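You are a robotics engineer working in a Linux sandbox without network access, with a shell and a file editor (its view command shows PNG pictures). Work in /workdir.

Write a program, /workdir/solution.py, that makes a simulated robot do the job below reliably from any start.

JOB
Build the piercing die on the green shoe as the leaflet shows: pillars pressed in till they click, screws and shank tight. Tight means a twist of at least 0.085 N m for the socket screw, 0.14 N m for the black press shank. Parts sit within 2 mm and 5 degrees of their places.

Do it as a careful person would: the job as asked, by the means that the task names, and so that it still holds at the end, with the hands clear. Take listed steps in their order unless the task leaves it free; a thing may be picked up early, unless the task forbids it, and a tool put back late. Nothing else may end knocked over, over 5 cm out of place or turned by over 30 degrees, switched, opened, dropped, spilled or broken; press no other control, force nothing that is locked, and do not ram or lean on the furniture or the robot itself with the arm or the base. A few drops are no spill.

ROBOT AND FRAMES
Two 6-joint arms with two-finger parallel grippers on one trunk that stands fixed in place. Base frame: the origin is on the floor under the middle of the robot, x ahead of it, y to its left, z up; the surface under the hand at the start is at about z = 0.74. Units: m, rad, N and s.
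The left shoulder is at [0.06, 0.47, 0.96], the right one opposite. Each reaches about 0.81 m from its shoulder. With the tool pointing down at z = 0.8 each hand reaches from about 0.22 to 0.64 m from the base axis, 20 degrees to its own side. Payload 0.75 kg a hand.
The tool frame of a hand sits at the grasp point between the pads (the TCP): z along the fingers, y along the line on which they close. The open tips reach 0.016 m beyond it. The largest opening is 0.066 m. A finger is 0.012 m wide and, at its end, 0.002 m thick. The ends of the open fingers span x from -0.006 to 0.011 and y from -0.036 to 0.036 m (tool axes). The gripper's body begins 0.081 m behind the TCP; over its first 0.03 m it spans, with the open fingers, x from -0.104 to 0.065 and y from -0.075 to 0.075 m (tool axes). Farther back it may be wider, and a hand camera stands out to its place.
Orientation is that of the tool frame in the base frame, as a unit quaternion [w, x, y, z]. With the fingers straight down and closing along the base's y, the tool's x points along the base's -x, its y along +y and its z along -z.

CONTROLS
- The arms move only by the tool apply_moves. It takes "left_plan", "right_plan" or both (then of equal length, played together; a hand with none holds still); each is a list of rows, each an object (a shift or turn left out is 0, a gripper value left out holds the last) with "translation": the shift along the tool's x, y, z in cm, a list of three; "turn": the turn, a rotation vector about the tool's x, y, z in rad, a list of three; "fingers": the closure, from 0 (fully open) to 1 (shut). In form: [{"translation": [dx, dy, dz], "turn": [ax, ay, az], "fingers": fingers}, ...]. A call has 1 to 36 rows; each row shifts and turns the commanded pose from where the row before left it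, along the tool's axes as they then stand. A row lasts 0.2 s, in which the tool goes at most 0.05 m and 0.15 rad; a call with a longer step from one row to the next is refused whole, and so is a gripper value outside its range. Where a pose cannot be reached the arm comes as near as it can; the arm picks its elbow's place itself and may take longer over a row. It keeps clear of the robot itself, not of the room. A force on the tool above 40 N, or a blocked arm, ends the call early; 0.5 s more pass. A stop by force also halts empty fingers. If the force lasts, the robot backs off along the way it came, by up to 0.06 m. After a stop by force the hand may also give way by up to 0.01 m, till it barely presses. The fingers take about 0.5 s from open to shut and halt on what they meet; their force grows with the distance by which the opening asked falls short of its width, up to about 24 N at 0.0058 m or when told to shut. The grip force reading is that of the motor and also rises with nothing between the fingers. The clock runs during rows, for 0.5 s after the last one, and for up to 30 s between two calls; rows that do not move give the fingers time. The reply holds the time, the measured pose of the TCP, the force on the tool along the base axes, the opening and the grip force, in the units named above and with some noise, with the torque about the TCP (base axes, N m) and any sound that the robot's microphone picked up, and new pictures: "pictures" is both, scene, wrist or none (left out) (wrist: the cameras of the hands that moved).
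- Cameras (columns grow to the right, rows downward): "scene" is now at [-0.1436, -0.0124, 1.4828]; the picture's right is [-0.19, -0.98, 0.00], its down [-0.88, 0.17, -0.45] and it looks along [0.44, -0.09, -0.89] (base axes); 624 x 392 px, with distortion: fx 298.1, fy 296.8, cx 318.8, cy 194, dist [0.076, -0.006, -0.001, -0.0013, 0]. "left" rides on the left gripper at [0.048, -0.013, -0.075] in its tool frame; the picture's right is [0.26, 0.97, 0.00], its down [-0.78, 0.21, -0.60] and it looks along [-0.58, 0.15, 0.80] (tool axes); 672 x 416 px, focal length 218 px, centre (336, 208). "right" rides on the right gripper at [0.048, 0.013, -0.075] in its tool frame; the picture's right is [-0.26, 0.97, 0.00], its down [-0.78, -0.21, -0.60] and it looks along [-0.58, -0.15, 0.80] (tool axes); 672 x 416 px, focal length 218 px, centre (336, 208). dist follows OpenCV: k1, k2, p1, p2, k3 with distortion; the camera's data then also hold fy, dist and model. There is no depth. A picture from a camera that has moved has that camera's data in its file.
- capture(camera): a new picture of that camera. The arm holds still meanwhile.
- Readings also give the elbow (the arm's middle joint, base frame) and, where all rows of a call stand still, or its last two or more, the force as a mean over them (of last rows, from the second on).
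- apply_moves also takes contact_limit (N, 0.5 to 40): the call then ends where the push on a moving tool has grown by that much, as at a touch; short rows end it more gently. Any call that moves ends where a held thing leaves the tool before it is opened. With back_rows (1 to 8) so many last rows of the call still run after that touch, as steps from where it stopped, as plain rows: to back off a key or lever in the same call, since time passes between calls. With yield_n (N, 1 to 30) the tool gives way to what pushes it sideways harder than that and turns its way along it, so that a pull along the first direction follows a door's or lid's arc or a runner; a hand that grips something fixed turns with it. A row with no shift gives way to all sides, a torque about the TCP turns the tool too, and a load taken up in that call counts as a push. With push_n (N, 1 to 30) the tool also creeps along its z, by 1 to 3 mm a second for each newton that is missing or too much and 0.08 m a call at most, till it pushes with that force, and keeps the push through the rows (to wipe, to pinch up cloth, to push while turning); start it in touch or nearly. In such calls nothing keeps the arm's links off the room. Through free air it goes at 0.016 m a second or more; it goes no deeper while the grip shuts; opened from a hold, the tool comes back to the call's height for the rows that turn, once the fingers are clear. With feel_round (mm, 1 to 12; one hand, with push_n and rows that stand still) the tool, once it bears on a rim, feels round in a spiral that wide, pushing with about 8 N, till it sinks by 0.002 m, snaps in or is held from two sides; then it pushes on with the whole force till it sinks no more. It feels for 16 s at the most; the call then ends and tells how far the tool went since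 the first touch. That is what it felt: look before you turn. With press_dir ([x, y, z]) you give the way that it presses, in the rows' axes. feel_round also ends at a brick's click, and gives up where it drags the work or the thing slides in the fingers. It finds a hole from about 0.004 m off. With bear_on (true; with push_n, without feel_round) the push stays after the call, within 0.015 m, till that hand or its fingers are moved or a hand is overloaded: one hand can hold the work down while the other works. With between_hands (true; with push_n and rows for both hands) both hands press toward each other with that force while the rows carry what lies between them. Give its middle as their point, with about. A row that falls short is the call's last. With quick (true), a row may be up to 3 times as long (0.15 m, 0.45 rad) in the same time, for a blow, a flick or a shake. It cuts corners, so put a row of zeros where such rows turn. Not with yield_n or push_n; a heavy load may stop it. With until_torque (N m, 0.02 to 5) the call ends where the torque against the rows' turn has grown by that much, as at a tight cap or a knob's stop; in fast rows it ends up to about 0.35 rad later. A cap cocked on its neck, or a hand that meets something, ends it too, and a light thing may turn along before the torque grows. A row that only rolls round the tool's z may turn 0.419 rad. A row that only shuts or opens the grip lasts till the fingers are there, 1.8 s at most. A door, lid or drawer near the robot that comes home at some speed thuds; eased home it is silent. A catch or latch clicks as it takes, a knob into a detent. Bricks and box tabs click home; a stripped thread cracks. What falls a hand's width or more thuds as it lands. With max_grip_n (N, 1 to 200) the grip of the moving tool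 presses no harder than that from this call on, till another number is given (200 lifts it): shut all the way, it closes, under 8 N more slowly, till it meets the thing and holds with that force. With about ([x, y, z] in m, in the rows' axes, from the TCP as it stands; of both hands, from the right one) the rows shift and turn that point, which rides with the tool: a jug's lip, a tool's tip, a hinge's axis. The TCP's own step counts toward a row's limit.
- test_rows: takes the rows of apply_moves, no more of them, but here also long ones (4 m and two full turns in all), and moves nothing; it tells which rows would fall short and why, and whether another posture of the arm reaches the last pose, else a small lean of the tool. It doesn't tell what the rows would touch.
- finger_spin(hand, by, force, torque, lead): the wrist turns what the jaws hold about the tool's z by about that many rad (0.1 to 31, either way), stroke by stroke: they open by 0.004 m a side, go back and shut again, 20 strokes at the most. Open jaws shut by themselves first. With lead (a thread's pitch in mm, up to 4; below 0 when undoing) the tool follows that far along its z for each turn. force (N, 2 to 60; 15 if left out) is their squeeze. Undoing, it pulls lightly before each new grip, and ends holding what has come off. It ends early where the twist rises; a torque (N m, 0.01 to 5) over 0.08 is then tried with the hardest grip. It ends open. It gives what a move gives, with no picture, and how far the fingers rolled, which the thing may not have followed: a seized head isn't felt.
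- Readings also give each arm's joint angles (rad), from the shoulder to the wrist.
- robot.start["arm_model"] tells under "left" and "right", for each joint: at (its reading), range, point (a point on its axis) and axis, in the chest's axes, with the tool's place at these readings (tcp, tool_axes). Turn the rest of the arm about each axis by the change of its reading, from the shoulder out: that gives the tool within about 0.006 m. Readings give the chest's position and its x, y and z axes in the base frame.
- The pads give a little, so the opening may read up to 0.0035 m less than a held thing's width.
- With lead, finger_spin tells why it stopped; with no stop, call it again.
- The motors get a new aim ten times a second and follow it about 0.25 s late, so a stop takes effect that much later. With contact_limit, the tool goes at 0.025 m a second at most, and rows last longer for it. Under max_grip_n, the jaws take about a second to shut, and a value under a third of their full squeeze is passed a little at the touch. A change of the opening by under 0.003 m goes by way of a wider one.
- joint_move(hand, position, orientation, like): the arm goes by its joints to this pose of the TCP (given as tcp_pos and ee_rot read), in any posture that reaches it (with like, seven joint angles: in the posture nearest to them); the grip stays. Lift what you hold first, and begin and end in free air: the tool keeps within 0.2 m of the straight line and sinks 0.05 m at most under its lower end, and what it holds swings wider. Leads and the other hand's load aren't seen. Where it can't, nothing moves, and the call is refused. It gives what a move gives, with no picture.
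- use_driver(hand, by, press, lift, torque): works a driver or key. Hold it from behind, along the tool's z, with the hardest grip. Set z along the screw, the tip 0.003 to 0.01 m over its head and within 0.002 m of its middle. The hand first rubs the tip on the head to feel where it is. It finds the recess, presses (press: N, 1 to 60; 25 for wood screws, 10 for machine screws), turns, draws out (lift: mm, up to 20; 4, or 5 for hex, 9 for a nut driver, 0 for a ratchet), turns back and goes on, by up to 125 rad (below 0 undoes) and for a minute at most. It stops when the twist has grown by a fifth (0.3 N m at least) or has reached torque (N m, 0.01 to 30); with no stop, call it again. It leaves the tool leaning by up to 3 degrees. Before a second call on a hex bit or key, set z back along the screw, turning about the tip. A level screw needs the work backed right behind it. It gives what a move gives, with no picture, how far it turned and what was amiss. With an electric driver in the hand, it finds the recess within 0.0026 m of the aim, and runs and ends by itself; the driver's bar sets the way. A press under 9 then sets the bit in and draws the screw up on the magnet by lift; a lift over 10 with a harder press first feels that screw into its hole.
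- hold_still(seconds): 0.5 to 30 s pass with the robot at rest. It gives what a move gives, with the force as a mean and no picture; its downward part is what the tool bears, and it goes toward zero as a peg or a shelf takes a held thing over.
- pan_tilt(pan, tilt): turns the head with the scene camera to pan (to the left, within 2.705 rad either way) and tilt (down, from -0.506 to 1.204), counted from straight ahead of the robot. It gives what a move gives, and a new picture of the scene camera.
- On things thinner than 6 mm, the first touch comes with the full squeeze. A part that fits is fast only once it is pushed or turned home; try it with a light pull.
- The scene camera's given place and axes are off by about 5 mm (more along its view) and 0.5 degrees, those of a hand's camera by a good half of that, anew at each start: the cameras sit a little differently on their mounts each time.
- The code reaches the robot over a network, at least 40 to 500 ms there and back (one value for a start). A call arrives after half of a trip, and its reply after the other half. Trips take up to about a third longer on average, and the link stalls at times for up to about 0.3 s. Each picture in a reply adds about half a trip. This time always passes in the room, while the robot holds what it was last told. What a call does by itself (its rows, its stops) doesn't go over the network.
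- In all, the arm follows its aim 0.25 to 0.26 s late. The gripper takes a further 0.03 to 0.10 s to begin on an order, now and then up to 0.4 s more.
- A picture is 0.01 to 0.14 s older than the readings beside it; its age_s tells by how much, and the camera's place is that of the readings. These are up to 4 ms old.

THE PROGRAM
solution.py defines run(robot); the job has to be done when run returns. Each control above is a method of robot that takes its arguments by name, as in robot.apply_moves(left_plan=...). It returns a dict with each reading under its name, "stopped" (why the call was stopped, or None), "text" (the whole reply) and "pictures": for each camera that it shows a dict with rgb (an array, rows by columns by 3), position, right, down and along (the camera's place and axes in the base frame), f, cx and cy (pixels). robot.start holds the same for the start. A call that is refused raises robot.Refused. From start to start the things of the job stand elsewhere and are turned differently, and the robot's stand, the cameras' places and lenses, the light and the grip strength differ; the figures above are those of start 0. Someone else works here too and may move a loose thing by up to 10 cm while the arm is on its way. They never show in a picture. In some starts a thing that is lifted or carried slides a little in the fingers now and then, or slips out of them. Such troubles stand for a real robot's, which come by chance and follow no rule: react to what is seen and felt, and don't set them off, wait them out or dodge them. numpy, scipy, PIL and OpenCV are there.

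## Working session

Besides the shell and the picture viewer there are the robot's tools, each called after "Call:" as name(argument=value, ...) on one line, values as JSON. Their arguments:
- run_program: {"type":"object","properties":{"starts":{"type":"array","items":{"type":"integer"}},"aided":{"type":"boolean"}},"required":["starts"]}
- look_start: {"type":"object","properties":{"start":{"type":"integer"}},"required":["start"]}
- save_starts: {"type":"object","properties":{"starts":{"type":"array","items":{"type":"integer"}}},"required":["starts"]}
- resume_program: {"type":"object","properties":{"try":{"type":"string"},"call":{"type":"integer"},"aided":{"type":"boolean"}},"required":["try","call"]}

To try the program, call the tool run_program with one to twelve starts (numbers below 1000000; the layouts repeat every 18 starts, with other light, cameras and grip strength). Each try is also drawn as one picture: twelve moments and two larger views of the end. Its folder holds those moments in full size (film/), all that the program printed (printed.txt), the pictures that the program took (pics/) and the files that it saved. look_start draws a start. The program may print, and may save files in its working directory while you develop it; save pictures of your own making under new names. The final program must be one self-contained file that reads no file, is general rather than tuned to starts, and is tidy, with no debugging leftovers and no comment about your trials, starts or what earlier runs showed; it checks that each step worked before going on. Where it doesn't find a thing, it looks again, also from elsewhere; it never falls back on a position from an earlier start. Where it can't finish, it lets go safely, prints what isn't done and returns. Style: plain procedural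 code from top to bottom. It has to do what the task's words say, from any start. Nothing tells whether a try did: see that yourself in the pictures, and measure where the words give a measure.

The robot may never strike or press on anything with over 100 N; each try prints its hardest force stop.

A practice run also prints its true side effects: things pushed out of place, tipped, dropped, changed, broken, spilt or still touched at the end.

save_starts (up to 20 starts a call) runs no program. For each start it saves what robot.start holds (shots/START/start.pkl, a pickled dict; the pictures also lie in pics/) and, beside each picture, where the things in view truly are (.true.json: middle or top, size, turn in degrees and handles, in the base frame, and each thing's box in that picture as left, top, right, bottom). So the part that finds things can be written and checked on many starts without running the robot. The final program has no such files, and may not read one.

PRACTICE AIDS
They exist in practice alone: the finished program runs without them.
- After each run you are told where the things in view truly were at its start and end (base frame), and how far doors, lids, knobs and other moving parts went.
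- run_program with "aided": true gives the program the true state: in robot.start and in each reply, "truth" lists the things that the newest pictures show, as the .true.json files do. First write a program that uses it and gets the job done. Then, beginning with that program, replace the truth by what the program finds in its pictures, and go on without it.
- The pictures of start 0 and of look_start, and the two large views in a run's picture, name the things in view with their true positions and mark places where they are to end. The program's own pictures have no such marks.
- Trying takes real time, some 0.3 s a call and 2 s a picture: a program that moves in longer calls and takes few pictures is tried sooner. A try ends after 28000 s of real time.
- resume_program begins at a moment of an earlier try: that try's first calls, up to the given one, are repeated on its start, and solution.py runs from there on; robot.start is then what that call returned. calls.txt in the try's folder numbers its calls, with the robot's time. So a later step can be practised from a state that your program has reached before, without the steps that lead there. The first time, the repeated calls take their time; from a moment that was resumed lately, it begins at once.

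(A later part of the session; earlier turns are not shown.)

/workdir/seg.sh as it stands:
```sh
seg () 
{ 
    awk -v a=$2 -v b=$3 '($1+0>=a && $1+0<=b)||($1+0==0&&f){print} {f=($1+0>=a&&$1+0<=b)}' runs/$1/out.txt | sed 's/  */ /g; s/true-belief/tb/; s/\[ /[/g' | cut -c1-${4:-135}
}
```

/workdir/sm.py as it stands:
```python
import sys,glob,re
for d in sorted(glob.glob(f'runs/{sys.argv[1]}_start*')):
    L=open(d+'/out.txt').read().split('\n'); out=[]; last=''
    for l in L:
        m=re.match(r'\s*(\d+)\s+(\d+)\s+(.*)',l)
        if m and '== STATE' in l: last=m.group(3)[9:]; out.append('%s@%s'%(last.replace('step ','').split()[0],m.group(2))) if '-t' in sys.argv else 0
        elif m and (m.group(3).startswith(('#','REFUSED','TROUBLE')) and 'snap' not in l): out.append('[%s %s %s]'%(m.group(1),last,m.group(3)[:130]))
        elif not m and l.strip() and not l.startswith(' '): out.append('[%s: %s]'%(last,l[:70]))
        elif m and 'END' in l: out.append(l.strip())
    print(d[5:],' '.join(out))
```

Call:
run_program(starts=[110,111,112,114,116,117,118,119,120,121,122,124], aided=true)

```text
start 110: the program ran to its end; ended at 1691 s after 701 calls; force stops 0; side effects: none; picture: runs/037_start110/film.png
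truly, at the start (base frame, m): bright die plate middle [0.316, 0.238, 0.765], turned -78.0 degrees; black stripper plate middle [0.414, 0.258, 0.765], turned -78.0 degrees; red die spring middle [0.34, 0.131, 0.763], turned 145.0 degrees; red die spring middle [0.378, 0.023, 0.763], turned 149.0 degrees; piercing punch middle [0.554, 0.324, 0.777], turned -103.0 degrees; piercing punch middle [0.546, 0.289, 0.777], turned -103.0 degrees; piercing punch middle [0.537, 0.254, 0.777], turned -103.0 degrees; piercing punch middle [0.529, 0.219, 0.777], turned -103.0 degrees; grey punch plate middle [0.374, -0.187, 0.765], turned -103.0 degrees; blue pressure plate middle [0.462, -0.207, 0.765], turned -103.0 degrees; guide pillar middle [0.576, 0.422, 0.819], turned -103.0 degrees; socket screw middle [0.28, -0.13, 0.757], turned 117.0 degrees; guide pillar middle [0.564, 0.368, 0.819], turned -103.0 degrees; socket screw middle [0.421, 0.075, 0.757], turned -31.0 degrees; black press shank middle [0.609, -0.308, 0.765], turned 8.0 degrees; plate rest middle [0.365, 0.248, 0.75], turned -78.0 degrees
truly, at the end (base frame, m): bright die plate middle [0.475, 0.041, 0.767], turned -94.0 degrees; black stripper plate middle [0.475, 0.041, 0.778], turned -94.0 degrees; red die spring middle [0.469, -0.042, 0.789], turned -85.0 degrees; red die spring middle [0.481, 0.123, 0.789], turned 149.0 degrees; grey punch plate middle [0.475, 0.041, 0.817], turned -94.0 degrees; blue pressure plate middle [0.475, 0.04, 0.837], turned -94.0 degrees; guide pillar middle [0.481, 0.123, 0.8], turned -151.0 degrees; socket screw middle [0.45, -0.015, 0.772], turned 82.0 degrees; guide pillar middle [0.47, -0.042, 0.8], turned 168.0 degrees; black press shank middle [0.475, 0.04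, 0.858], turned 35.0 degrees; plate rest middle [0.365, 0.248, 0.75], turned -78.0 degrees; orange hex key middle [0.564, -0.29, 0.809], turned -90.0 degrees; plate rest middle [0.418, -0.197, 0.75], turned -103.0 degrees; drilled block middle [0.554, 0.324, 0.76], turned -103.0 degrees

start 111: the program ran to its end; ended at 1705 s after 710 calls; force stops 0; side effects: none; picture: runs/037_start111/film.png
truly, at the start (base frame, m): bright die plate middle [0.276, 0.278, 0.765], turned -80.0 degrees; black stripper plate middle [0.374, 0.296, 0.765], turned -80.0 degrees; red die spring middle [0.34, 0.143, 0.763], turned 127.0 degrees; red die spring middle [0.253, 0.06, 0.763], turned -180.0 degrees; piercing punch middle [0.543, 0.322, 0.777], turned -100.0 degrees; piercing punch middle [0.537, 0.286, 0.777], turned -100.0 degrees; piercing punch middle [0.531, 0.251, 0.777], turned -100.0 degrees; piercing punch middle [0.524, 0.215, 0.777], turned -100.0 degrees; grey punch plate middle [0.29, -0.242, 0.765], turned -95.0 degrees; blue pressure plate middle [0.38, -0.25, 0.765], turned -95.0 degrees; guide pillar middle [0.561, 0.42, 0.819], turned -100.0 degrees; socket screw middle [0.525, -0.016, 0.757], turned -34.0 degrees; guide pillar middle [0.551, 0.366, 0.819], turned -100.0 degrees; socket screw middle [0.53, 0.17, 0.757], turned -132.0 degrees; black press shank middle [0.463, -0.24, 0.765], turned 149.0 degrees; green die shoe middle [0.449, 0.05, 0.762], turned -90.0 degrees
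truly, at the end (base frame, m): bright die plate middle [0.429, 0.041, 0.767], turned -94.0 degrees; black stripper plate middle [0.429, 0.041, 0.778], turned -94.0 degrees; red die spring middle [0.422, -0.041, 0.789], turned -29.0 degrees; red die spring middle [0.435, 0.124, 0.789], turned -165.0 degrees; piercing punch middle [0.432, 0.09, 0.805], turned -155.0 degrees; piercing punch middle [0.43, 0.058, 0.805], turned -134.0 degrees; grey punch plate middle [0.428, 0.042, 0.817], turned 86.0 degrees; blue pressure plate middle [0.428, 0.041, 0.837], turned -94.0 degrees; guide pillar middle [0.423, -0.041, 0.8], turned -103.0 degrees; socket screw middle [0.404, -0.014, 0.772], turned -81.0 degrees; guide pillar middle [0.435, 0.124, 0.8], turned -140.0 degrees; black press shank middle [0.428, 0.041, 0.858], turned -153.0 degrees; plate rest middle [0.325, 0.287, 0.75], turned -80.0 degrees; orange hex key middle [0.526, -0.307, 0.809], turned -93.0 degrees; plate rest middle [0.335, -0.246, 0.75], turned -95.0 degrees; drilled block middle [0.544, 0.322, 0.76], turned -100.0 degrees

start 112: the program ran to its end; ended at 1811 s after 731 calls; force stops 0; side effects: none; picture: runs/037_start112/film.png
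truly, at the start (base frame, m): bright die plate middle [0.38, 0.147, 0.765], turned -75.0 degrees; black stripper plate middle [0.476, 0.173, 0.765], turned -75.0 degrees; red die spring middle [0.378, -0.079, 0.763], turned -77.0 degrees; red die spring middle [0.39, -0.245, 0.763], turned -40.0 degrees; piercing punch middle [0.602, 0.167, 0.777], turned -90.0 degrees; piercing punch middle [0.602, 0.131, 0.777], turned -90.0 degrees; piercing punch middle [0.602, 0.095, 0.777], turned -90.0 degrees; grey punch plate middle [0.35, -0.383, 0.765], turned -92.0 degrees; blue pressure plate middle [0.44, -0.386, 0.765], turned -92.0 degrees; guide pillar middle [0.601, 0.267, 0.819], turned -90.0 degrees; socket screw middle [0.319, -0.254, 0.757], turned 70.0 degrees; guide pillar middle [0.601, 0.212, 0.819], turned -90.0 degrees; black press shank middle [0.514, -0.432, 0.765], turned -96.0 degrees; green die shoe middle [0.499, -0.1, 0.762], turned -90.0 degrees; steel wire length middle [0.406, 0.805, 0.766], turned -90.0 degrees; plate rest middle [0.395, -0.384, 0.75], turned -92.0 degrees
truly, at the end (base frame, m): bright die plate middle [0.478, -0.07, 0.767], turned 93.0 degrees; black stripper plate middle [0.478, -0.07, 0.778], turned -87.0 degrees; red die spring middle [0.482, -0.153, 0.789], turned -84.0 degrees; red die spring middle [0.473, 0.012, 0.789], turned -70.0 degrees; piercing punch middle [0.48, -0.119, 0.805], turned -120.0 degrees; piercing punch middle [0.479, -0.086, 0.805], turned -116.0 degrees; piercing punch middle [0.477, -0.054, 0.805], turned -113.0 degrees; piercing punch middle [0.475, -0.021, 0.805], turned -14.0 degrees; grey punch plate middle [0.478, -0.07, 0.817], turned -87.0 degrees; blue pressure plate middle [0.478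, -0.07, 0.837], turned -87.0 degrees; guide pillar middle [0.474, 0.013, 0.8], turned -128.0 degrees; socket screw middle [0.46, -0.128, 0.772], turned 52.0 degrees; guide pillar middle [0.482, -0.153, 0.8], turned 175.0 degrees; black press shank middle [0.478, -0.07, 0.858], turned -57.0 degrees; plate rest middle [0.395, -0.384, 0.75], turned -92.0 degrees; orange hex key middle [0.564, -0.44, 0.809], turned -90.0 degrees

start 114: the program ran to its end; ended at 1695 s after 709 calls; force stops 0; side effects: none; picture: runs/037_start114/film.png
truly, at the start (base frame, m): bright die plate middle [0.26, 0.158, 0.765], turned -68.0 degrees; black stripper plate middle [0.353, 0.195, 0.765], turned -68.0 degrees; red die spring middle [0.445, 0.101, 0.763], turned -57.0 degrees; red die spring middle [0.331, 0.052, 0.763], turned -162.0 degrees; piercing punch middle [0.513, 0.266, 0.777], turned -75.0 degrees; piercing punch middle [0.522, 0.231, 0.777], turned -75.0 degrees; piercing punch middle [0.531, 0.196, 0.777], turned -75.0 degrees; piercing punch middle [0.54, 0.161, 0.777], turned -75.0 degrees; grey punch plate middle [0.322, -0.304, 0.765], turned -82.0 degrees; blue pressure plate middle [0.412, -0.291, 0.765], turned -82.0 degrees; guide pillar middle [0.488, 0.362, 0.819], turned -75.0 degrees; socket screw middle [0.488, 0.114, 0.757], turned 93.0 degrees; guide pillar middle [0.501, 0.309, 0.819], turned -75.0 degrees; socket screw middle [0.479, -0.202, 0.757], turned -79.0 degrees; black press shank middle [0.221, -0.28, 0.765], turned 11.0 degrees; drilled block middle [0.513, 0.266, 0.76], turned -75.0 degrees
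truly, at the end (base frame, m): bright die plate middle [0.429, -0.038, 0.767], turned 88.0 degrees; black stripper plate middle [0.429, -0.038, 0.778], turned 88.0 degrees; red die spring middle [0.432, 0.044, 0.789], turned -68.0 degrees; red die spring middle [0.426, -0.121, 0.789], turned 75.0 degrees; piercing punch middle [0.43, 0.01, 0.805], turned -142.0 degrees; piercing punch middle [0.429, -0.022, 0.805], turned -107.0 degrees; piercing punch middle [0.428, -0.055, 0.805], turned -106.0 degrees; piercing punch middle [0.427, -0.087, 0.805], turned -127.0 degrees; grey punch plate middle [0.428, -0.038, 0.817], turned -92.0 degrees; blue pressure plate middle [0.429, -0.038, 0.837], turned -92.0 degrees; guide pillar middle [0.432, 0.045, 0.8], turned -114.0 degrees; socket screw middle [0.452, 0.018, 0.772], turned 14.0 degrees; guide pillar middle [0.426, -0.121, 0.8], turned 170.0 degrees; socket screw middle [0.406, -0.094, 0.772], turned -64.0 degrees; black press shank middle [0.429, -0.038, 0.858], turned -35.0 degrees; orange hex key middle [0.506, -0.409, 0.809], turned -88.0 degrees

start 116: the program ran to its end; ended at 2078 s after 738 calls; force stops 0; side effects: none; picture: runs/037_start116/film.png
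truly, at the start (base frame, m): bright die plate middle [0.427, 0.349, 0.765], turned -88.0 degrees; black stripper plate middle [0.527, 0.352, 0.765], turned -88.0 degrees; red die spring middle [0.645, 0.208, 0.763], turned 176.0 degrees; red die spring middle [0.389, 0.022, 0.763], turned -70.0 degrees; piercing punch middle [0.634, 0.404, 0.777], turned -106.0 degrees; piercing punch middle [0.624, 0.369, 0.777], turned -106.0 degrees; piercing punch middle [0.614, 0.334, 0.777], turned -106.0 degrees; piercing punch middle [0.604, 0.3, 0.777], turned -106.0 degrees; grey punch plate middle [0.414, -0.165, 0.765], turned -90.0 degrees; blue pressure plate middle [0.504, -0.165, 0.765], turned -90.0 degrees; guide pillar middle [0.661, 0.5, 0.819], turned -106.0 degrees; socket screw middle [0.34, -0.163, 0.757], turned -137.0 degrees; guide pillar middle [0.646, 0.447, 0.819], turned -106.0 degrees; socket screw middle [0.633, 0.067, 0.757], turned -98.0 degrees; black press shank middle [0.56, -0.128, 0.765], turned 102.0 degrees; plate rest middle [0.459, -0.165, 0.75], turned -90.0 degrees
truly, at the end (base frame, m): bright die plate middle [0.527, 0.074, 0.767], turned -94.0 degrees; black stripper plate middle [0.527, 0.074, 0.778], turned -94.0 degrees; red die spring middle [0.521, -0.009, 0.789], turned 104.0 degrees; red die spring middle [0.533, 0.156, 0.789], turned -95.0 degrees; piercing punch middle [0.53, 0.122, 0.805], turned 165.0 degrees; piercing punch middle [0.523, 0.025, 0.805], turned -155.0 degrees; piercing punch middle [0.526, 0.057, 0.805], turned -149.0 degrees; piercing punch middle [0.528, 0.09, 0.805], turned -131.0 degrees; grey punch plate middle [0.527, 0.073, 0.817], turned -94.0 degrees; blue pressure plate middle [0.527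, 0.073, 0.837], turned -94.0 degrees; guide pillar middle [0.533, 0.156, 0.8], turned 163.0 degrees; guide pillar middle [0.521, -0.009, 0.8], turned 168.0 degrees; socket screw middle [0.502, 0.018, 0.772], turned -61.0 degrees; black press shank middle [0.527, 0.073, 0.858], turned 126.0 degrees; plate rest middle [0.477, 0.351, 0.75], turned -88.0 degrees

start 117: the program ran to its end; ended at 1637 s after 683 calls; force stops 0; side effects: none; picture: runs/037_start117/film.png
truly, at the start (base frame, m): bright die plate middle [0.338, 0.198, 0.765], turned -67.0 degrees; black stripper plate middle [0.43, 0.238, 0.765], turned -67.0 degrees; red die spring middle [0.351, -0.049, 0.763], turned -158.0 degrees; red die spring middle [0.609, -0.055, 0.763], turned 70.0 degrees; piercing punch middle [0.579, 0.248, 0.777], turned -107.0 degrees; piercing punch middle [0.568, 0.213, 0.777], turned -107.0 degrees; piercing punch middle [0.558, 0.179, 0.777], turned -107.0 degrees; grey punch plate middle [0.329, -0.282, 0.765], turned -87.0 degrees; blue pressure plate middle [0.419, -0.278, 0.765], turned -87.0 degrees; guide pillar middle [0.609, 0.343, 0.819], turned -107.0 degrees; socket screw middle [0.41, -0.025, 0.757], turned -109.0 degrees; guide pillar middle [0.592, 0.291, 0.819], turned -107.0 degrees; socket screw middle [0.352, -0.16, 0.757], turned -103.0 degrees; black press shank middle [0.521, -0.188, 0.765], turned 174.0 degrees; plate rest middle [0.384, 0.218, 0.75], turned -67.0 degrees; drilled block middle [0.579, 0.248, 0.76], turned -107.0 degrees
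truly, at the end (base frame, m): bright die plate middle [0.475, 0.002, 0.767], turned -89.0 degrees; black stripper plate middle [0.475, 0.003, 0.778], turned -89.0 degrees; red die spring middle [0.474, 0.085, 0.789], turned -60.0 degrees; red die spring middle [0.476, -0.08, 0.789], turned 11.0 degrees; piercing punch middle [0.474, 0.052, 0.805], turned -166.0 degrees; grey punch plate middle [0.475, 0.003, 0.817], turned -89.0 degrees; blue pressure plate middle [0.475, 0.003, 0.837], turned -89.0 degrees; guide pillar middle [0.476, -0.08, 0.8], turned -119.0 degrees; socket screw middle [0.455, -0.055, 0.772], turned -7.0 degrees; guide pillar middle [0.474, 0.086, 0.8], turned -141.0 degrees; black press shank middle [0.475, 0.003, 0.858], turned -174.0 degrees; plate rest middle [0.374, -0.28, 0.75], turned -87.0 degrees; plate rest middle [0.384, 0.218, 0.75], turned -67.0 degrees; orange hex key middle [0.588, -0.342, 0.809], turned -90.0 degrees

start 118: the program ran to its end; ended at 1755 s after 765 calls; force stops 0; side effects: none; picture: runs/037_start118/film.png
truly, at the start (base frame, m): bright die plate middle [0.415, 0.258, 0.765], turned -103.0 degrees; black stripper plate middle [0.512, 0.236, 0.765], turned -103.0 degrees; red die spring middle [0.396, -0.044, 0.763], turned -73.0 degrees; red die spring middle [0.411, -0.096, 0.763], turned -118.0 degrees; piercing punch middle [0.609, 0.285, 0.777], turned -95.0 degrees; piercing punch middle [0.606, 0.249, 0.777], turned -95.0 degrees; piercing punch middle [0.603, 0.213, 0.777], turned -95.0 degrees; piercing punch middle [0.6, 0.177, 0.777], turned -95.0 degrees; grey punch plate middle [0.436, -0.242, 0.765], turned -96.0 degrees; blue pressure plate middle [0.526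, -0.252, 0.765], turned -96.0 degrees; guide pillar middle [0.618, 0.384, 0.819], turned -95.0 degrees; guide pillar middle [0.613, 0.329, 0.819], turned -95.0 degrees; socket screw middle [0.436, 0.042, 0.757], turned 143.0 degrees; black press shank middle [0.348, -0.316, 0.765], turned 151.0 degrees; plate rest middle [0.463, 0.247, 0.75], turned -103.0 degrees; drilled block middle [0.609, 0.285, 0.76], turned -95.0 degrees
truly, at the end (base frame, m): bright die plate middle [0.53, 0.001, 0.767], turned -91.0 degrees; black stripper plate middle [0.53, 0.001, 0.778], turned -90.0 degrees; red die spring middle [0.53, 0.084, 0.789], turned 24.0 degrees; red die spring middle [0.528, -0.082, 0.789], turned -111.0 degrees; piercing punch middle [0.529, -0.015, 0.805], turned -135.0 degrees; piercing punch middle [0.53, 0.018, 0.805], turned -126.0 degrees; piercing punch middle [0.53, 0.05, 0.805], turned -156.0 degrees; grey punch plate middle [0.53, 0.001, 0.817], turned -90.0 degrees; blue pressure plate middle [0.53, 0.001, 0.837], turned -91.0 degrees; guide pillar middle [0.529, -0.082, 0.8], turned -118.0 degrees; socket screw middle [0.508, -0.056, 0.772], turned -4.0 degrees; guide pillar middle [0.53, 0.084, 0.8], turned -132.0 degrees; black press shank middle [0.53, 0.001, 0.858], turned -104.0 degrees; plate rest middle [0.463, 0.247, 0.75], turned -103.0 degrees; plate rest middle [0.481, -0.247, 0.75], turned -96.0 degrees

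start 119: the program ran to its end; ended at 1785 s after 679 calls; force stops 0; side effects: none; picture: runs/037_start119/film.png
truly, at the start (base frame, m): bright die plate middle [0.309, 0.184, 0.765], turned -71.0 degrees; black stripper plate middle [0.403, 0.216, 0.765], turned -71.0 degrees; red die spring middle [0.544, -0.05, 0.763], turned -177.0 degrees; red die spring middle [0.59, -0.105, 0.763], turned 155.0 degrees; piercing punch middle [0.518, 0.223, 0.777], turned -84.0 degrees; piercing punch middle [0.521, 0.187, 0.777], turned -84.0 degrees; piercing punch middle [0.525, 0.151, 0.777], turned -84.0 degrees; piercing punch middle [0.528, 0.115, 0.777], turned -84.0 degrees; grey punch plate middle [0.278, -0.342, 0.765], turned -88.0 degrees; blue pressure plate middle [0.368, -0.34, 0.765], turned -88.0 degrees; guide pillar middle [0.508, 0.322, 0.819], turned -84.0 degrees; socket screw middle [0.45, -0.422, 0.757], turned -32.0 degrees; guide pillar middle [0.513, 0.267, 0.819], turned -84.0 degrees; socket screw middle [0.537, -0.123, 0.757], turned -104.0 degrees; black press shank middle [0.223, -0.294, 0.765], turned 59.0 degrees; plate rest middle [0.356, 0.2, 0.75], turned -71.0 degrees
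truly, at the end (base frame, m): bright die plate middle [0.432, -0.039, 0.767], turned -88.0 degrees; black stripper plate middle [0.431, -0.039, 0.778], turned -88.0 degrees; red die spring middle [0.428, 0.044, 0.789], turned -161.0 degrees; red die spring middle [0.434, -0.121, 0.789], turned 98.0 degrees; piercing punch middle [0.429, 0.01, 0.805], turned -142.0 degrees; piercing punch middle [0.43, -0.022, 0.805], turned -111.0 degrees; grey punch plate middle [0.431, -0.038, 0.817], turned -88.0 degrees; blue pressure plate middle [0.431, -0.039, 0.837], turned -88.0 degrees; guide pillar middle [0.428, 0.044, 0.8], turned -122.0 degrees; socket screw middle [0.413, -0.097, 0.772], turned -63.0 degrees; guide pillar middle [0.435, -0.122, 0.8], turned 173.0 degrees; black press shank middle [0.431, -0.039, 0.858], turned 18.0 degrees; orange hex key middle [0.477, -0.357, 0.809], turned -119.0 degrees; plate rest middle [0.323, -0.341, 0.75], turned -88.0 degrees; plate rest middle [0.356, 0.2, 0.75], turned -71.0 degrees; drilled block middle [0.514, -0.288, 0.771], turned -119.0 degrees

start 120: the program ran to its end; ended at 2007 s after 714 calls; force stops 0; side effects: none; picture: runs/037_start120/film.png
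truly, at the start (base frame, m): bright die plate middle [0.262, 0.246, 0.765], turned -70.0 degrees; black stripper plate middle [0.356, 0.28, 0.765], turned -70.0 degrees; red die spring middle [0.438, 0.308, 0.763], turned 1.0 degrees; red die spring middle [0.322, 0.008, 0.763], turned -60.0 degrees; piercing punch middle [0.542, 0.264, 0.777], turned -99.0 degrees; piercing punch middle [0.536, 0.229, 0.777], turned -99.0 degrees; piercing punch middle [0.531, 0.193, 0.777], turned -99.0 degrees; piercing punch middle [0.525, 0.157, 0.777], turned -99.0 degrees; grey punch plate middle [0.273, -0.252, 0.765], turned -88.0 degrees; blue pressure plate middle [0.363, -0.249, 0.765], turned -88.0 degrees; guide pillar middle [0.557, 0.363, 0.819], turned -99.0 degrees; socket screw middle [0.482, -0.238, 0.757], turned 26.0 degrees; guide pillar middle [0.549, 0.309, 0.819], turned -99.0 degrees; socket screw middle [0.463, -0.162, 0.757], turned 167.0 degrees; black press shank middle [0.595, -0.158, 0.753], turned -77.0 degrees; plate rest middle [0.309, 0.263, 0.75], turned -70.0 degrees
truly, at the end (base frame, m): bright die plate middle [0.428, 0.003, 0.767], turned -95.0 degrees; black stripper plate middle [0.428, 0.003, 0.778], turned -95.0 degrees; red die spring middle [0.435, 0.085, 0.789], turned -32.0 degrees; red die spring middle [0.42, -0.079, 0.789], turned 38.0 degrees; piercing punch middle [0.429, 0.019, 0.805], turned -135.0 degrees; piercing punch middle [0.432, 0.051, 0.805], turned -153.0 degrees; piercing punch middle [0.426, -0.014, 0.805], turned -130.0 degrees; grey punch plate middle [0.428, 0.003, 0.817], turned -95.0 degrees; blue pressure plate middle [0.428, 0.003, 0.837], turned -95.0 degrees; guide pillar middle [0.42, -0.08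, 0.8], turned -121.0 degrees; socket screw middle [0.402, -0.052, 0.772], turned 49.0 degrees; guide pillar middle [0.435, 0.086, 0.8], turned -135.0 degrees; socket screw middle [0.454, 0.058, 0.772], turned 117.0 degrees; black press shank middle [0.428, 0.003, 0.858], turned 66.0 degrees; plate rest middle [0.309, 0.263, 0.75], turned -70.0 degrees; plate rest middle [0.318, -0.25, 0.75], turned -88.0 degrees

start 121: the program ran to its end; ended at 1701 s after 680 calls; force stops 0; side effects: none; picture: runs/037_start121/film.png
truly, at the start (base frame, m): bright die plate middle [0.282, 0.258, 0.765], turned -74.0 degrees; black stripper plate middle [0.378, 0.286, 0.765], turned -74.0 degrees; red die spring middle [0.331, 0.059, 0.763], turned 58.0 degrees; red die spring middle [0.567, 0.109, 0.763], turned -107.0 degrees; piercing punch middle [0.507, 0.276, 0.777], turned -89.0 degrees; piercing punch middle [0.507, 0.24, 0.777], turned -89.0 degrees; piercing punch middle [0.508, 0.204, 0.777], turned -89.0 degrees; piercing punch middle [0.508, 0.168, 0.777], turned -89.0 degrees; grey punch plate middle [0.294, -0.219, 0.765], turned -98.0 degrees; blue pressure plate middle [0.383, -0.231, 0.765], turned -98.0 degrees; guide pillar middle [0.505, 0.376, 0.819], turned -89.0 degrees; socket screw middle [0.585, -0.14, 0.757], turned 116.0 degrees; guide pillar middle [0.506, 0.321, 0.819], turned -89.0 degrees; socket screw middle [0.663, -0.224, 0.757], turned 156.0 degrees; black press shank middle [0.554, 0.033, 0.765], turned 66.0 degrees; plate rest middle [0.33, 0.272, 0.75], turned -74.0 degrees
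truly, at the end (base frame, m): bright die plate middle [0.428, 0.0, 0.767], turned -92.0 degrees; black stripper plate middle [0.427, 0.0, 0.778], turned -92.0 degrees; red die spring middle [0.43, 0.083, 0.789], turned 71.0 degrees; red die spring middle [0.425, -0.083, 0.789], turned -166.0 degrees; piercing punch middle [0.428, 0.049, 0.805], turned -134.0 degrees; piercing punch middle [0.427, 0.017, 0.805], turned -119.0 degrees; piercing punch middle [0.427, -0.016, 0.805], turned -117.0 degrees; piercing punch middle [0.426, -0.049, 0.805], turned -117.0 degrees; grey punch plate middle [0.427, 0.0, 0.817], turned -92.0 degrees; blue pressure plate middle [0.427, 0.0, 0.837], turned -92.0 degrees; guide pillar middle [0.425, -0.083, 0.8], turned -94.0 degrees; guide pillar middle [0.43, 0.083, 0.8], turned -119.0 degrees; socket screw middle [0.405, -0.056, 0.772], turned 110.0 degrees; black press shank middle [0.427, 0.0, 0.858], turned 26.0 degrees; orange hex key middle [0.514, -0.34, 0.809], turned -90.0 degrees; plate rest middle [0.33, 0.272, 0.75], turned -74.0 degrees

start 122: the program ran to its end; ended at 1736 s after 756 calls; force stops 0; side effects: none; picture: runs/037_start122/film.png
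truly, at the start (base frame, m): bright die plate middle [0.31, 0.217, 0.765], turned -101.0 degrees; black stripper plate middle [0.408, 0.197, 0.765], turned -101.0 degrees; red die spring middle [0.362, -0.116, 0.763], turned -90.0 degrees; red die spring middle [0.408, -0.001, 0.763], turned -38.0 degrees; piercing punch middle [0.501, 0.24, 0.777], turned -93.0 degrees; piercing punch middle [0.499, 0.204, 0.777], turned -93.0 degrees; piercing punch middle [0.497, 0.168, 0.777], turned -93.0 degrees; piercing punch middle [0.495, 0.132, 0.777], turned -93.0 degrees; grey punch plate middle [0.378, -0.303, 0.765], turned -86.0 degrees; blue pressure plate middle [0.467, -0.297, 0.765], turned -86.0 degrees; guide pillar middle [0.507, 0.34, 0.819], turned -93.0 degrees; socket screw middle [0.295, 0.008, 0.757], turned -143.0 degrees; guide pillar middle [0.504, 0.285, 0.819], turned -93.0 degrees; socket screw middle [0.406, -0.161, 0.757], turned 159.0 degrees; black press shank middle [0.304, -0.233, 0.765], turned 40.0 degrees; plate rest middle [0.359, 0.207, 0.75], turned -101.0 degrees
truly, at the end (base frame, m): bright die plate middle [0.479, -0.042, 0.767], turned -91.0 degrees; black stripper plate middle [0.479, -0.042, 0.778], turned -91.0 degrees; red die spring middle [0.477, -0.125, 0.789], turned -85.0 degrees; red die spring middle [0.48, 0.04, 0.789], turned -14.0 degrees; piercing punch middle [0.479, 0.007, 0.805], turned -155.0 degrees; piercing punch middle [0.478, -0.026, 0.805], turned -120.0 degrees; piercing punch middle [0.478, -0.058, 0.805], turned -118.0 degrees; piercing punch middle [0.478, -0.092, 0.81], turned -116.0 degrees; grey punch plate middle [0.478, -0.042, 0.817], turned -91.0 degrees; blue pressure plate middle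 [0.479, -0.042, 0.84], turned -91.0 degrees; guide pillar middle [0.48, 0.041, 0.8], turned -134.0 degrees; guide pillar middle [0.477, -0.125, 0.8], turned 151.0 degrees; socket screw middle [0.457, -0.099, 0.772], turned 107.0 degrees; black press shank middle [0.479, -0.041, 0.86], turned 39.0 degrees; orange hex key middle [0.552, -0.393, 0.809], turned -91.0 degrees; plate rest middle [0.423, -0.3, 0.75], turned -86.0 degrees

start 124: the program ran to its end; ended at 2057 s after 885 calls; force stops 0; side effects: none; picture: runs/037_start124/film.png
truly, at the start (base frame, m): bright die plate middle [0.383, 0.251, 0.765], turned -112.0 degrees; black stripper plate middle [0.476, 0.213, 0.765], turned -112.0 degrees; red die spring middle [0.652, -0.018, 0.763], turned -121.0 degrees; red die spring middle [0.429, 0.013, 0.763], turned 99.0 degrees; piercing punch middle [0.6, 0.312, 0.777], turned -102.0 degrees; piercing punch middle [0.592, 0.277, 0.777], turned -102.0 degrees; piercing punch middle [0.585, 0.242, 0.777], turned -102.0 degrees; piercing punch middle [0.577, 0.207, 0.777], turned -102.0 degrees; grey punch plate middle [0.429, -0.264, 0.765], turned -99.0 degrees; blue pressure plate middle [0.517, -0.279, 0.765], turned -99.0 degrees; guide pillar middle [0.622, 0.41, 0.819], turned -102.0 degrees; socket screw middle [0.345, -0.133, 0.757], turned -105.0 degrees; guide pillar middle [0.61, 0.356, 0.819], turned -102.0 degrees; socket screw middle [0.381, -0.01, 0.757], turned -138.0 degrees; black press shank middle [0.323, -0.191, 0.765], turned -125.0 degrees; plate rest middle [0.43, 0.232, 0.75], turned -112.0 degrees
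truly, at the end (base frame, m): bright die plate middle [0.526, -0.001, 0.767], turned -90.0 degrees; black stripper plate middle [0.526, -0.001, 0.778], turned -90.0 degrees; red die spring middle [0.526, -0.083, 0.789], turned 158.0 degrees; red die spring middle [0.526, 0.082, 0.789], turned 170.0 degrees; piercing punch middle [0.525, 0.016, 0.805], turned -142.0 degrees; piercing punch middle [0.525, 0.048, 0.805], turned -168.0 degrees; piercing punch middle [0.526, -0.017, 0.805], turned -140.0 degrees; piercing punch middle [0.526, -0.049, 0.805], turned -141.0 degrees; grey punch plate middle [0.526, -0.001, 0.817], turned -90.0 degrees; blue pressure plate middle [0.526, -0.001, 0.837], turned -90.0 degrees; guide pillar middle [0.526, 0.082, 0.8], turned -154.0 degrees; socket screw middle [0.505, -0.058, 0.772], turned -115.0 degrees; guide pillar middle [0.527, -0.084, 0.8], turned 177.0 degrees; black press shank middle [0.526, -0.001, 0.858], turned -76.0 degrees; plate rest middle [0.473, -0.271, 0.75], turned -99.0 degrees; plate rest middle [0.43, 0.232, 0.75], turned -112.0 degrees
```

```bash
cd /workdir; python sm.py 037 | cut -c1-400; grep -n "STATE step \(9\|10\)" runs/037_start122/out.txt
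```

```text
037_start110 [end: The die is built.] 701 1690  END cpu 236
037_start111 [127 step 1 stripper # apply_moves stopped in row 6 (left hand): the held thing left the tool; the commanded pose is now the measured one []] [step 1 stripper: stripper slipped out of the fingers] [end: The die is built.] 710 1705  END cpu 225
037_start112 [step 12 punch: punch 4 did not come between the fingers] [end: The die is built.] 731 1811  END cpu 237
037_start114 [193 step 2 screw # apply_moves stopped in row 2 (left hand): the held thing left the tool; the commanded pose is now the measured one []] [194 step 2 screw # apply_moves stopped in row 1 (left hand): the held thing left the tool; the commanded pose is now the measured one []] [386 step 7 spring # apply_moves stopped in row 10 (left hand): the held thing left the tool; the commanded p
037_start116 [90 step 0 die plate # apply_moves stopped in row 15 (left hand): the held thing left the tool; the commanded pose is now the measured one []] [step 0 die plate: die plate slipped out of the fingers] [323 step 3 screw # apply_moves stopped in row 1 (left hand): the held thing left the tool; the commanded pose is now the measured one []] [step 12 punch: no hand can get at punch 1] [end
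037_start117 [end: The die is built.] 683 1637  END cpu 226
037_start118 [step 6 spring: spring 1 is no longer where it was] [end: The die is built.] 765 1755  END cpu 236
037_start119 [step 6 spring: spring 1 is no longer where it was] [end: The die is built.] 679 1784  END cpu 225
037_start120 [556 step 13 blue plate # apply_moves stopped in row 11 (right hand): the held thing left the tool; the commanded pose is now the measured one []] [step 13 blue plate: blue plate slipped out of the fingers] [end: The die is built.] 714 2007  END cpu 257
037_start121 [step 4 pillar: pillar 1 has turned too far in the fingers] [end: The die is built.] 680 1701  END cpu 234
037_start122 [end: The die is built.] 756 1736  END cpu 261
037_start124 [step 7 spring: spring 2 is no longer where it was] [end: The die is built.] 885 2057  END cpu 259
406: 515 1159  == STATE step 9 punch
435: 547 1250  == STATE step 10 punch
```

```bash
cd /workdir; . seg.sh; a=$(grep "STATE step 9" runs/037_start122/out.txt | awk '{print $1}'); b=$(grep "STATE step 10" runs/037_start122/out.txt | awk '{print $1}'); seg 037_start122 $((a-6)) $b 160; echo; seg 035_start97 633 647 160
```

```text
 509 1151 = move [1. 0.3 88.1] tilt 0.5 F[2. 2. -1.] tz0.07 o41.8
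 510 1153 = move [0.8 0.6 77.6] tilt 0.5 F[1. 2. -0.] tz0.01 o41.8
 511 1154 = move [1.1 0.1 73. ] tilt 0.4 F[3. 2. 4.] tz-0.03 o41.8
 511 1154 = feed 1.0
 515 1159 fit die s0.87 n240 [0.4 0.1 0.2] tb [-6.2 -1.5 11. ] z
 515 1159 fit punch plate s0.90 n270 [0. -0.6 0.8 -0.4 -0.2 -0. ] tb [-6.2 -0.9 -0.8] z[0.812, 0.822] tilt 0 yaw -92.0
 515 1159 = off_seat 0.8
 515 1159 == STATE step 9 punch
 515 1159 bring punch 4 [49.5 0. 38. ] 0.5 None
 515 1159 pick_up punch 4 left c2.6 lean 20
 521 1205 fit punch 4 s0.87 n48 [0.8 0. -0. -0. 0. 0. ] tb [-4.9 -2.4 0. ] z[0.75, 0.804] tilt 0 yaw -93.0
 521 1205 = settle 1.8
 525 1212 draw_out left [499.9 134.4 750. ]
 526 1214 = move [-175.8 143.4 32.9] tilt 0.3 F[-1. 0. -8.] tz0.05 o12.0
 527 1216 = move [-175.1 144.1 54.4] tilt 0.3 F[-0. 0. -8.] tz-0.01 o12.0
 528 1216 held punch 4 0.85 [0.6 -0.5 0.3 0.1 -0.3 -0. ] tb [-5.4 -2.2 -0.2] z[0.795, 0.849] tilt 0 yaw -93.0
 528 1216 set_down left [49.5 0. 38.5] True
 531 1224 held punch 4 0.84 [0. -0.2 -0.1 -0.2 -0.1 0. ] tb [-6.8 -0.8 0.2] z[0.847, 0.901] tilt 0 yaw -111.0
 531 1224 fit die s0.77 n268 [-0.5 -0.2 -0.1] tb [-5.7 -1.2 11. ] z
 531 1224 feed left [350.7 -88.2 778.5] 43.5
 532 1226 = trim [49.1 -0.1 82.6] tilt 0.0 F[2. -3. 6.] tz0.05 o12.0
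 533 1227 = dip 3.6 [48.5 -1.3 77.1] tilt 0.4 F[-4. 6. 2.] tz-0.01 o12.0
 534 1229 = dip 4.0 [47.7 -1.6 73.7] tilt 0.7 F[0. -1. 5.] tz-0.03 o12.0
 535 1230 = move [48.1 -1. 64.1] tilt 0.7 F[-1. 3. 4.] tz0.02 o11.7
 536 1231 = move [48.4 -0.7 55.9] tilt 0.4 F[4. -7. 4.] tz0.03 o11.9
 537 1232 = move [48.2 -0.6 48.2] tilt 0.5 F[3. -3. 6.] tz0.02 o11.7
 538 1234 = move [48.8 -0.3 42.2] tilt 0.3 F[2. -3. 8.] tz0.00 o11.7
 539 1234 = move [50. 0.5 41.9] tilt 0.1 F[5. -7. 11.] tz0.00 o11.7
 540 1238 = stir 1.5 4.0 [49.8 0.4 41.4] tilt 0.0 F[-0. 2. 9.] tz0.00 o11.7
 541 1239 = move [49.6 0.1 41.4] tilt 0.1 F[-4. 12. 8.] tz-0.02 o11.7
 542 1244 = stir 2.0 5.5 [49.6 0.1 41.2] tilt 0.2 F[-2. 6. 10.] tz-0.01 o11.7
 543 1244 = move [49.7 0.1 41.1] tilt 0.2 F[0. 2. 9.] tz0.00 o11.7
 543 1244 = feed 2.6
 547 1250 fit die s0.86 n403 [0.5 -0.3 0.2] tb [-6.2 -0.9 11. ] z
 547 1250 fit punch 4 s0.85 n40 [-0.1 -0. 2.2 0.2 -0.1 0. ] tb [-6.1 -1.4 2.3] z[0.783, 0.837] tilt 3 yaw -117.0
 547 1250 = off_seat 2.7
 547 1250 == STATE step 10 punch
 547 1250 bring punch 3 [16.5 0. 38. ] 0.5 None
 547 1250 pick_up punch 3 left c0.9 lean 15

 633 1799 = trim [49.2 1.3 85.3] tilt 0.1 F[-1. 1. 4.] tz0.00 o11.4
 634 1800 = dip 6.3 [48. -0.1 78.4] tilt 0.6 F[-5. 9. -0.] tz0.05 o11.3
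 635 1802 = dip 4.0 [48.1 0.2 75.8] tilt 0.5 F[3. -4. 4.] tz-0.01 o11.3
 636 1803 = move [48.1 0.4 69.2] tilt 0.5 F[0. -0. 4.] tz-0.04 o11.3
 637 1805 = move [48.3 0.1 62.7] tilt 0.4 F[2. -4. 5.] tz-0.02 o11.5
 638 1806 = move [49.7 1.5 58.6] tilt 0.1 F[3. -6. 6.] tz-0.02 o11.5
 639 1808 = move [49.4 1.1 53.8] tilt 0.2 F[2. -3. 6.] tz-0.04 o11.5
 640 1809 = move [49.4 0.9 49.2] tilt 0.2 F[-2. 4. 4.] tz-0.05 o11.5
 641 1810 = move [49.7 1.4 42.9] tilt 0.2 F[0. -2. 4.] tz-0.02 o11.5
 642 1812 = move [49.6 1.2 41.1] tilt 0.1 F[-8. 12. 1.] tz-0.02 o11.5
 643 1813 = move [49.6 1.3 40.6] tilt 0.1 F[3. -6. 5.] tz-0.03 o11.5
 643 1813 = feed 1.1
 647 1819 fit die s0.85 n364 [0.4 -0.1 -0.1] tb [-4. -1.5 11. ] z
 647 1819 fit punch 4 s0.91 n36 [0.1 0.2 0.7 -0.3 -0.4 -0. ] tb [-4.6 -1.5 2.8] z[0.782, 0.837] tilt 4 yaw -120.0
 647 1819 = off_seat 2.2
 647 1819 == STATE step 10 punch
 647 1819 bring punch 3 [16.5 0. 38. ] 1.5 None
 647 1819 pick_up punch 3 left c0.0 lean 5
```

```bash
cd /workdir; cat > t48.py <<'E'
import glob,re,numpy as np
np.set_printoptions(precision=1,suppress=True,linewidth=200)
R=[]
for f in sorted(glob.glob('runs/03[3-9]_start*/out.txt')):
    cur=None; ispunch=False
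    for l in open(f):
        if 'pick_up' in l: ispunch=bool(re.search(r'pick_up punch \d',l)); lean=l.split('lean')[1].split()[0]
        m=re.search(r'set_down \w+ \[(.*?)\] True',l)
        if m: aim=np.array(m.group(1).split(),float)
        if 'set_down' in l and 'False' in l: ispunch=False
        if ispunch and re.search(r'\d  +feed',l): cur=dict(run=f[5:-8],n=l.split()[0],P=[],stirs=[],lean=lean,aim=aim)
        m=re.search(r'= (move|stir|dip).*?\[(.*?)\] tilt',l)
        if cur and m and 'end' not in cur:
            p=np.array(m.group(2).split(),float)
            if m.group(1)=='move': cur['P'].append(p)
            if m.group(1)=='stir': cur['stirs'].append(round((cur.get('last',p))[2]))
            cur['last']=p
        if cur and '= feed' in l: cur['end']=cur['last'][2]-38; R.append(cur)
        m=re.search(r'fit punch \d .*z\[(.*?),.*tilt (\d+)',l)
        if cur and m and 'end' in cur and 'true' not in cur: cur['true']=float(m.group(1))*1e3-778; cur['offs']=None
        if cur and 'off_seat' in l and 'true' in cur and cur['offs'] is None: cur['offs']=float(l.split()[-1])
ok=[r for r in R if abs(r.get('true',9))<1.5]
print(len(R),len(ok),'end',np.percentile([r['end'] for r in ok],[0,5,50,95,100]),'off_seat',np.percentile([r['offs'] for r in ok if r['offs'] is not None],[0,5,50,95,100]))
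def off(r):
    P=[p for p in r['P'] if 47<p[2]<70]; return np.mean(P,0)[:2]-r['aim'][:2] if P else np.zeros(2)
low=[r for r in R if any(s<47 for s in r['stirs']) or r.get('true',9)>1.5]
print('offset no stall',np.percentile([np.linalg.norm(off(r)) for r in R if not any(r is x for x in low)],[25,50,75,95]))
for r in low: print(r['run'],r['n'],'lean',r['lean'],r['aim'][0],off(r),r['stirs'],'end %.1f'%r['end'],r.get('true'),r.get('offs'))
E
python t48.py
```

```text
Traceback (most recent call last):
  File "/workdir/t48.py", line 7, in <module>
    if 'pick_up' in l: ispunch=bool(re.search(r'pick_up punch \d',l)); lean=l.split('lean')[1].split()[0]
                                                                            ~~~~~~~~~~~~~~~^^^
IndexError: list index out of range
```

```bash
cd /workdir; sed -i "s/lean=l.split('lean')\[1\].split()\[0\]/lean=l.split()[-1]/" t48.py; python t48.py
```

```text
165 146 end [-0.8 -0.6  0.8  2.5  3.6] off_seat [-2.5 -1.5  0.4  1.9  2.5]
offset no stall [0.6 1.  1.6 2.3]
033_start59 536 lean 25 -16.5 [0.1 0.7] [76, 44, 43] end 5.0 None None
034_start0 488 lean 15 49.5 [-0.6 -0. ] [82, 44, 43] end 5.1 None None
034_start0 591 lean 0 -49.5 [-2.4 -1.2] [42, 42] end 2.6 4.0 1.8
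034_start0 591 lean 0 -49.5 [-2.4 -1.2] [42, 42] end 2.6 4.0 1.8
034_start0 591 lean 0 -49.5 [-2.4 -1.2] [42, 42] end 2.6 4.0 1.8
034_start12 462 lean 15 49.5 [-2.9 -2.1] [43] end 0.7 0.0 -0.5
034_start12 536 lean 0 -49.5 [-1.5 -0.5] [43, 43] end 3.5 4.0 2.0
034_start12 536 lean 0 -49.5 [-1.5 -0.5] [43, 43] end 3.5 4.0 2.0
034_start12 536 lean 0 -49.5 [-1.5 -0.5] [43, 43] end 3.5 4.0 2.0
034_start12 536 lean 0 -49.5 [-1.5 -0.5] [43, 43] end 3.5 4.0 2.0
034_start70 524 lean 20 49.5 [-0.6  0.5] [80, 45, 45] end 7.1 None None
034_start70 545 lean 20 49.5 [-1.4  0.2] [84, 45, 44] end 6.5 None None
034_start70 564 lean 20 49.5 [-2.6 -0.2] [45, 44] end 3.6 0.0 2.1
034_start70 596 lean 10 16.5 [-0.5 -0.2] [41, 41] end 2.9 0.0 1.7
034_start78 506 lean 10 -16.5 [-0.5 -0.5] [41, 41] end 2.4 0.0 0.6
035_start107 766 lean 25 49.5 [-3.  -1.1] [44, 44] end 1.8 0.0 1.4
035_start107 798 lean 20 16.5 [1.2 1.5] [43] end 1.7 0.0 1.0
035_start107 827 lean 15 -16.5 [-0.2  0.6] [80] end 2.1 4.0 4.6
035_start107 891 lean 5 -49.5 [0. 0.] [75, 75] end 36.2 None None
035_start97 630 lean 10 49.5 [-0.5  0.8] [] end 2.6 4.0 2.2
037_start111 583 lean 0 -49.5 [-2.3 -1.1] [40, 40] end 2.3 0.0 0.7
037_start111 583 lean 0 -49.5 [-2.3 -1.1] [40, 40] end 2.3 0.0 0.7
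037_start111 583 lean 0 -49.5 [-2.3 -1.1] [40, 40] end 2.3 0.0 0.7
037_start114 491 lean 20 49.5 [-0.6 -0.4] [83, 80, 40] end 1.0 0.0 0.5
037_start114 583 lean 5 -49.5 [-0.  -0.7] [40] end 1.6 0.0 1.5
037_start114 583 lean 5 -49.5 [-0.  -0.7] [40] end 1.6 0.0 1.5
037_start114 583 lean 5 -49.5 [-0.  -0.7] [40] end 1.6 0.0 1.5
037_start116 492 lean 10 49.5 [-1.6 -1.1] [81, 41] end 1.0 0.0 -2.4
037_start118 545 lean 15 49.5 [-0.7  0.6] [41, 41] end 2.8 0.0 -0.3
037_start119 494 lean 15 16.5 [-1.1  0.2] [81, 78, 41] end 1.0 0.0 -0.7
037_start120 508 lean 0 -49.5 [-0.8 -1.4] [44, 44] end 5.1 None None
037_start122 531 lean 20 49.5 [-1.3 -0.8] [42, 41] end 3.1 5.0 2.7
037_start122 561 lean 15 16.5 [-2.8 -1.1] [82, 42] end 1.6 0.0 -1.3
037_start124 609 lean 15 49.5 [-4.4 -2.2] [40, 40] end 2.3 0.0 0.6
037_start124 639 lean 10 16.5 [-1.3 -0.5] [45, 44] end 6.0 None None
037_start124 658 lean 10 16.5 [0.7 1.2] [44, 44] end 5.2 None None
037_start124 675 lean 10 16.5 [0. 0.] [82, 83] end 44.6 None None
037_start124 687 lean 10 16.5 [-0.3 -0.7] [81, 40, 40] end 2.3 0.0 1.7
037_start124 718 lean 5 -16.5 [-0.3 -0.6] [77, 40, 40] end 2.1 0.0 1.0
037_start124 752 lean 5 -49.5 [-0.9 -0.2] [40, 40] end 1.8 0.0 1.9
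037_start124 752 lean 5 -49.5 [-0.9 -0.2] [40, 40] end 1.8 0.0 1.9
037_start124 752 lean 5 -49.5 [-0.9 -0.2] [40, 40] end 1.8 0.0 1.9
```

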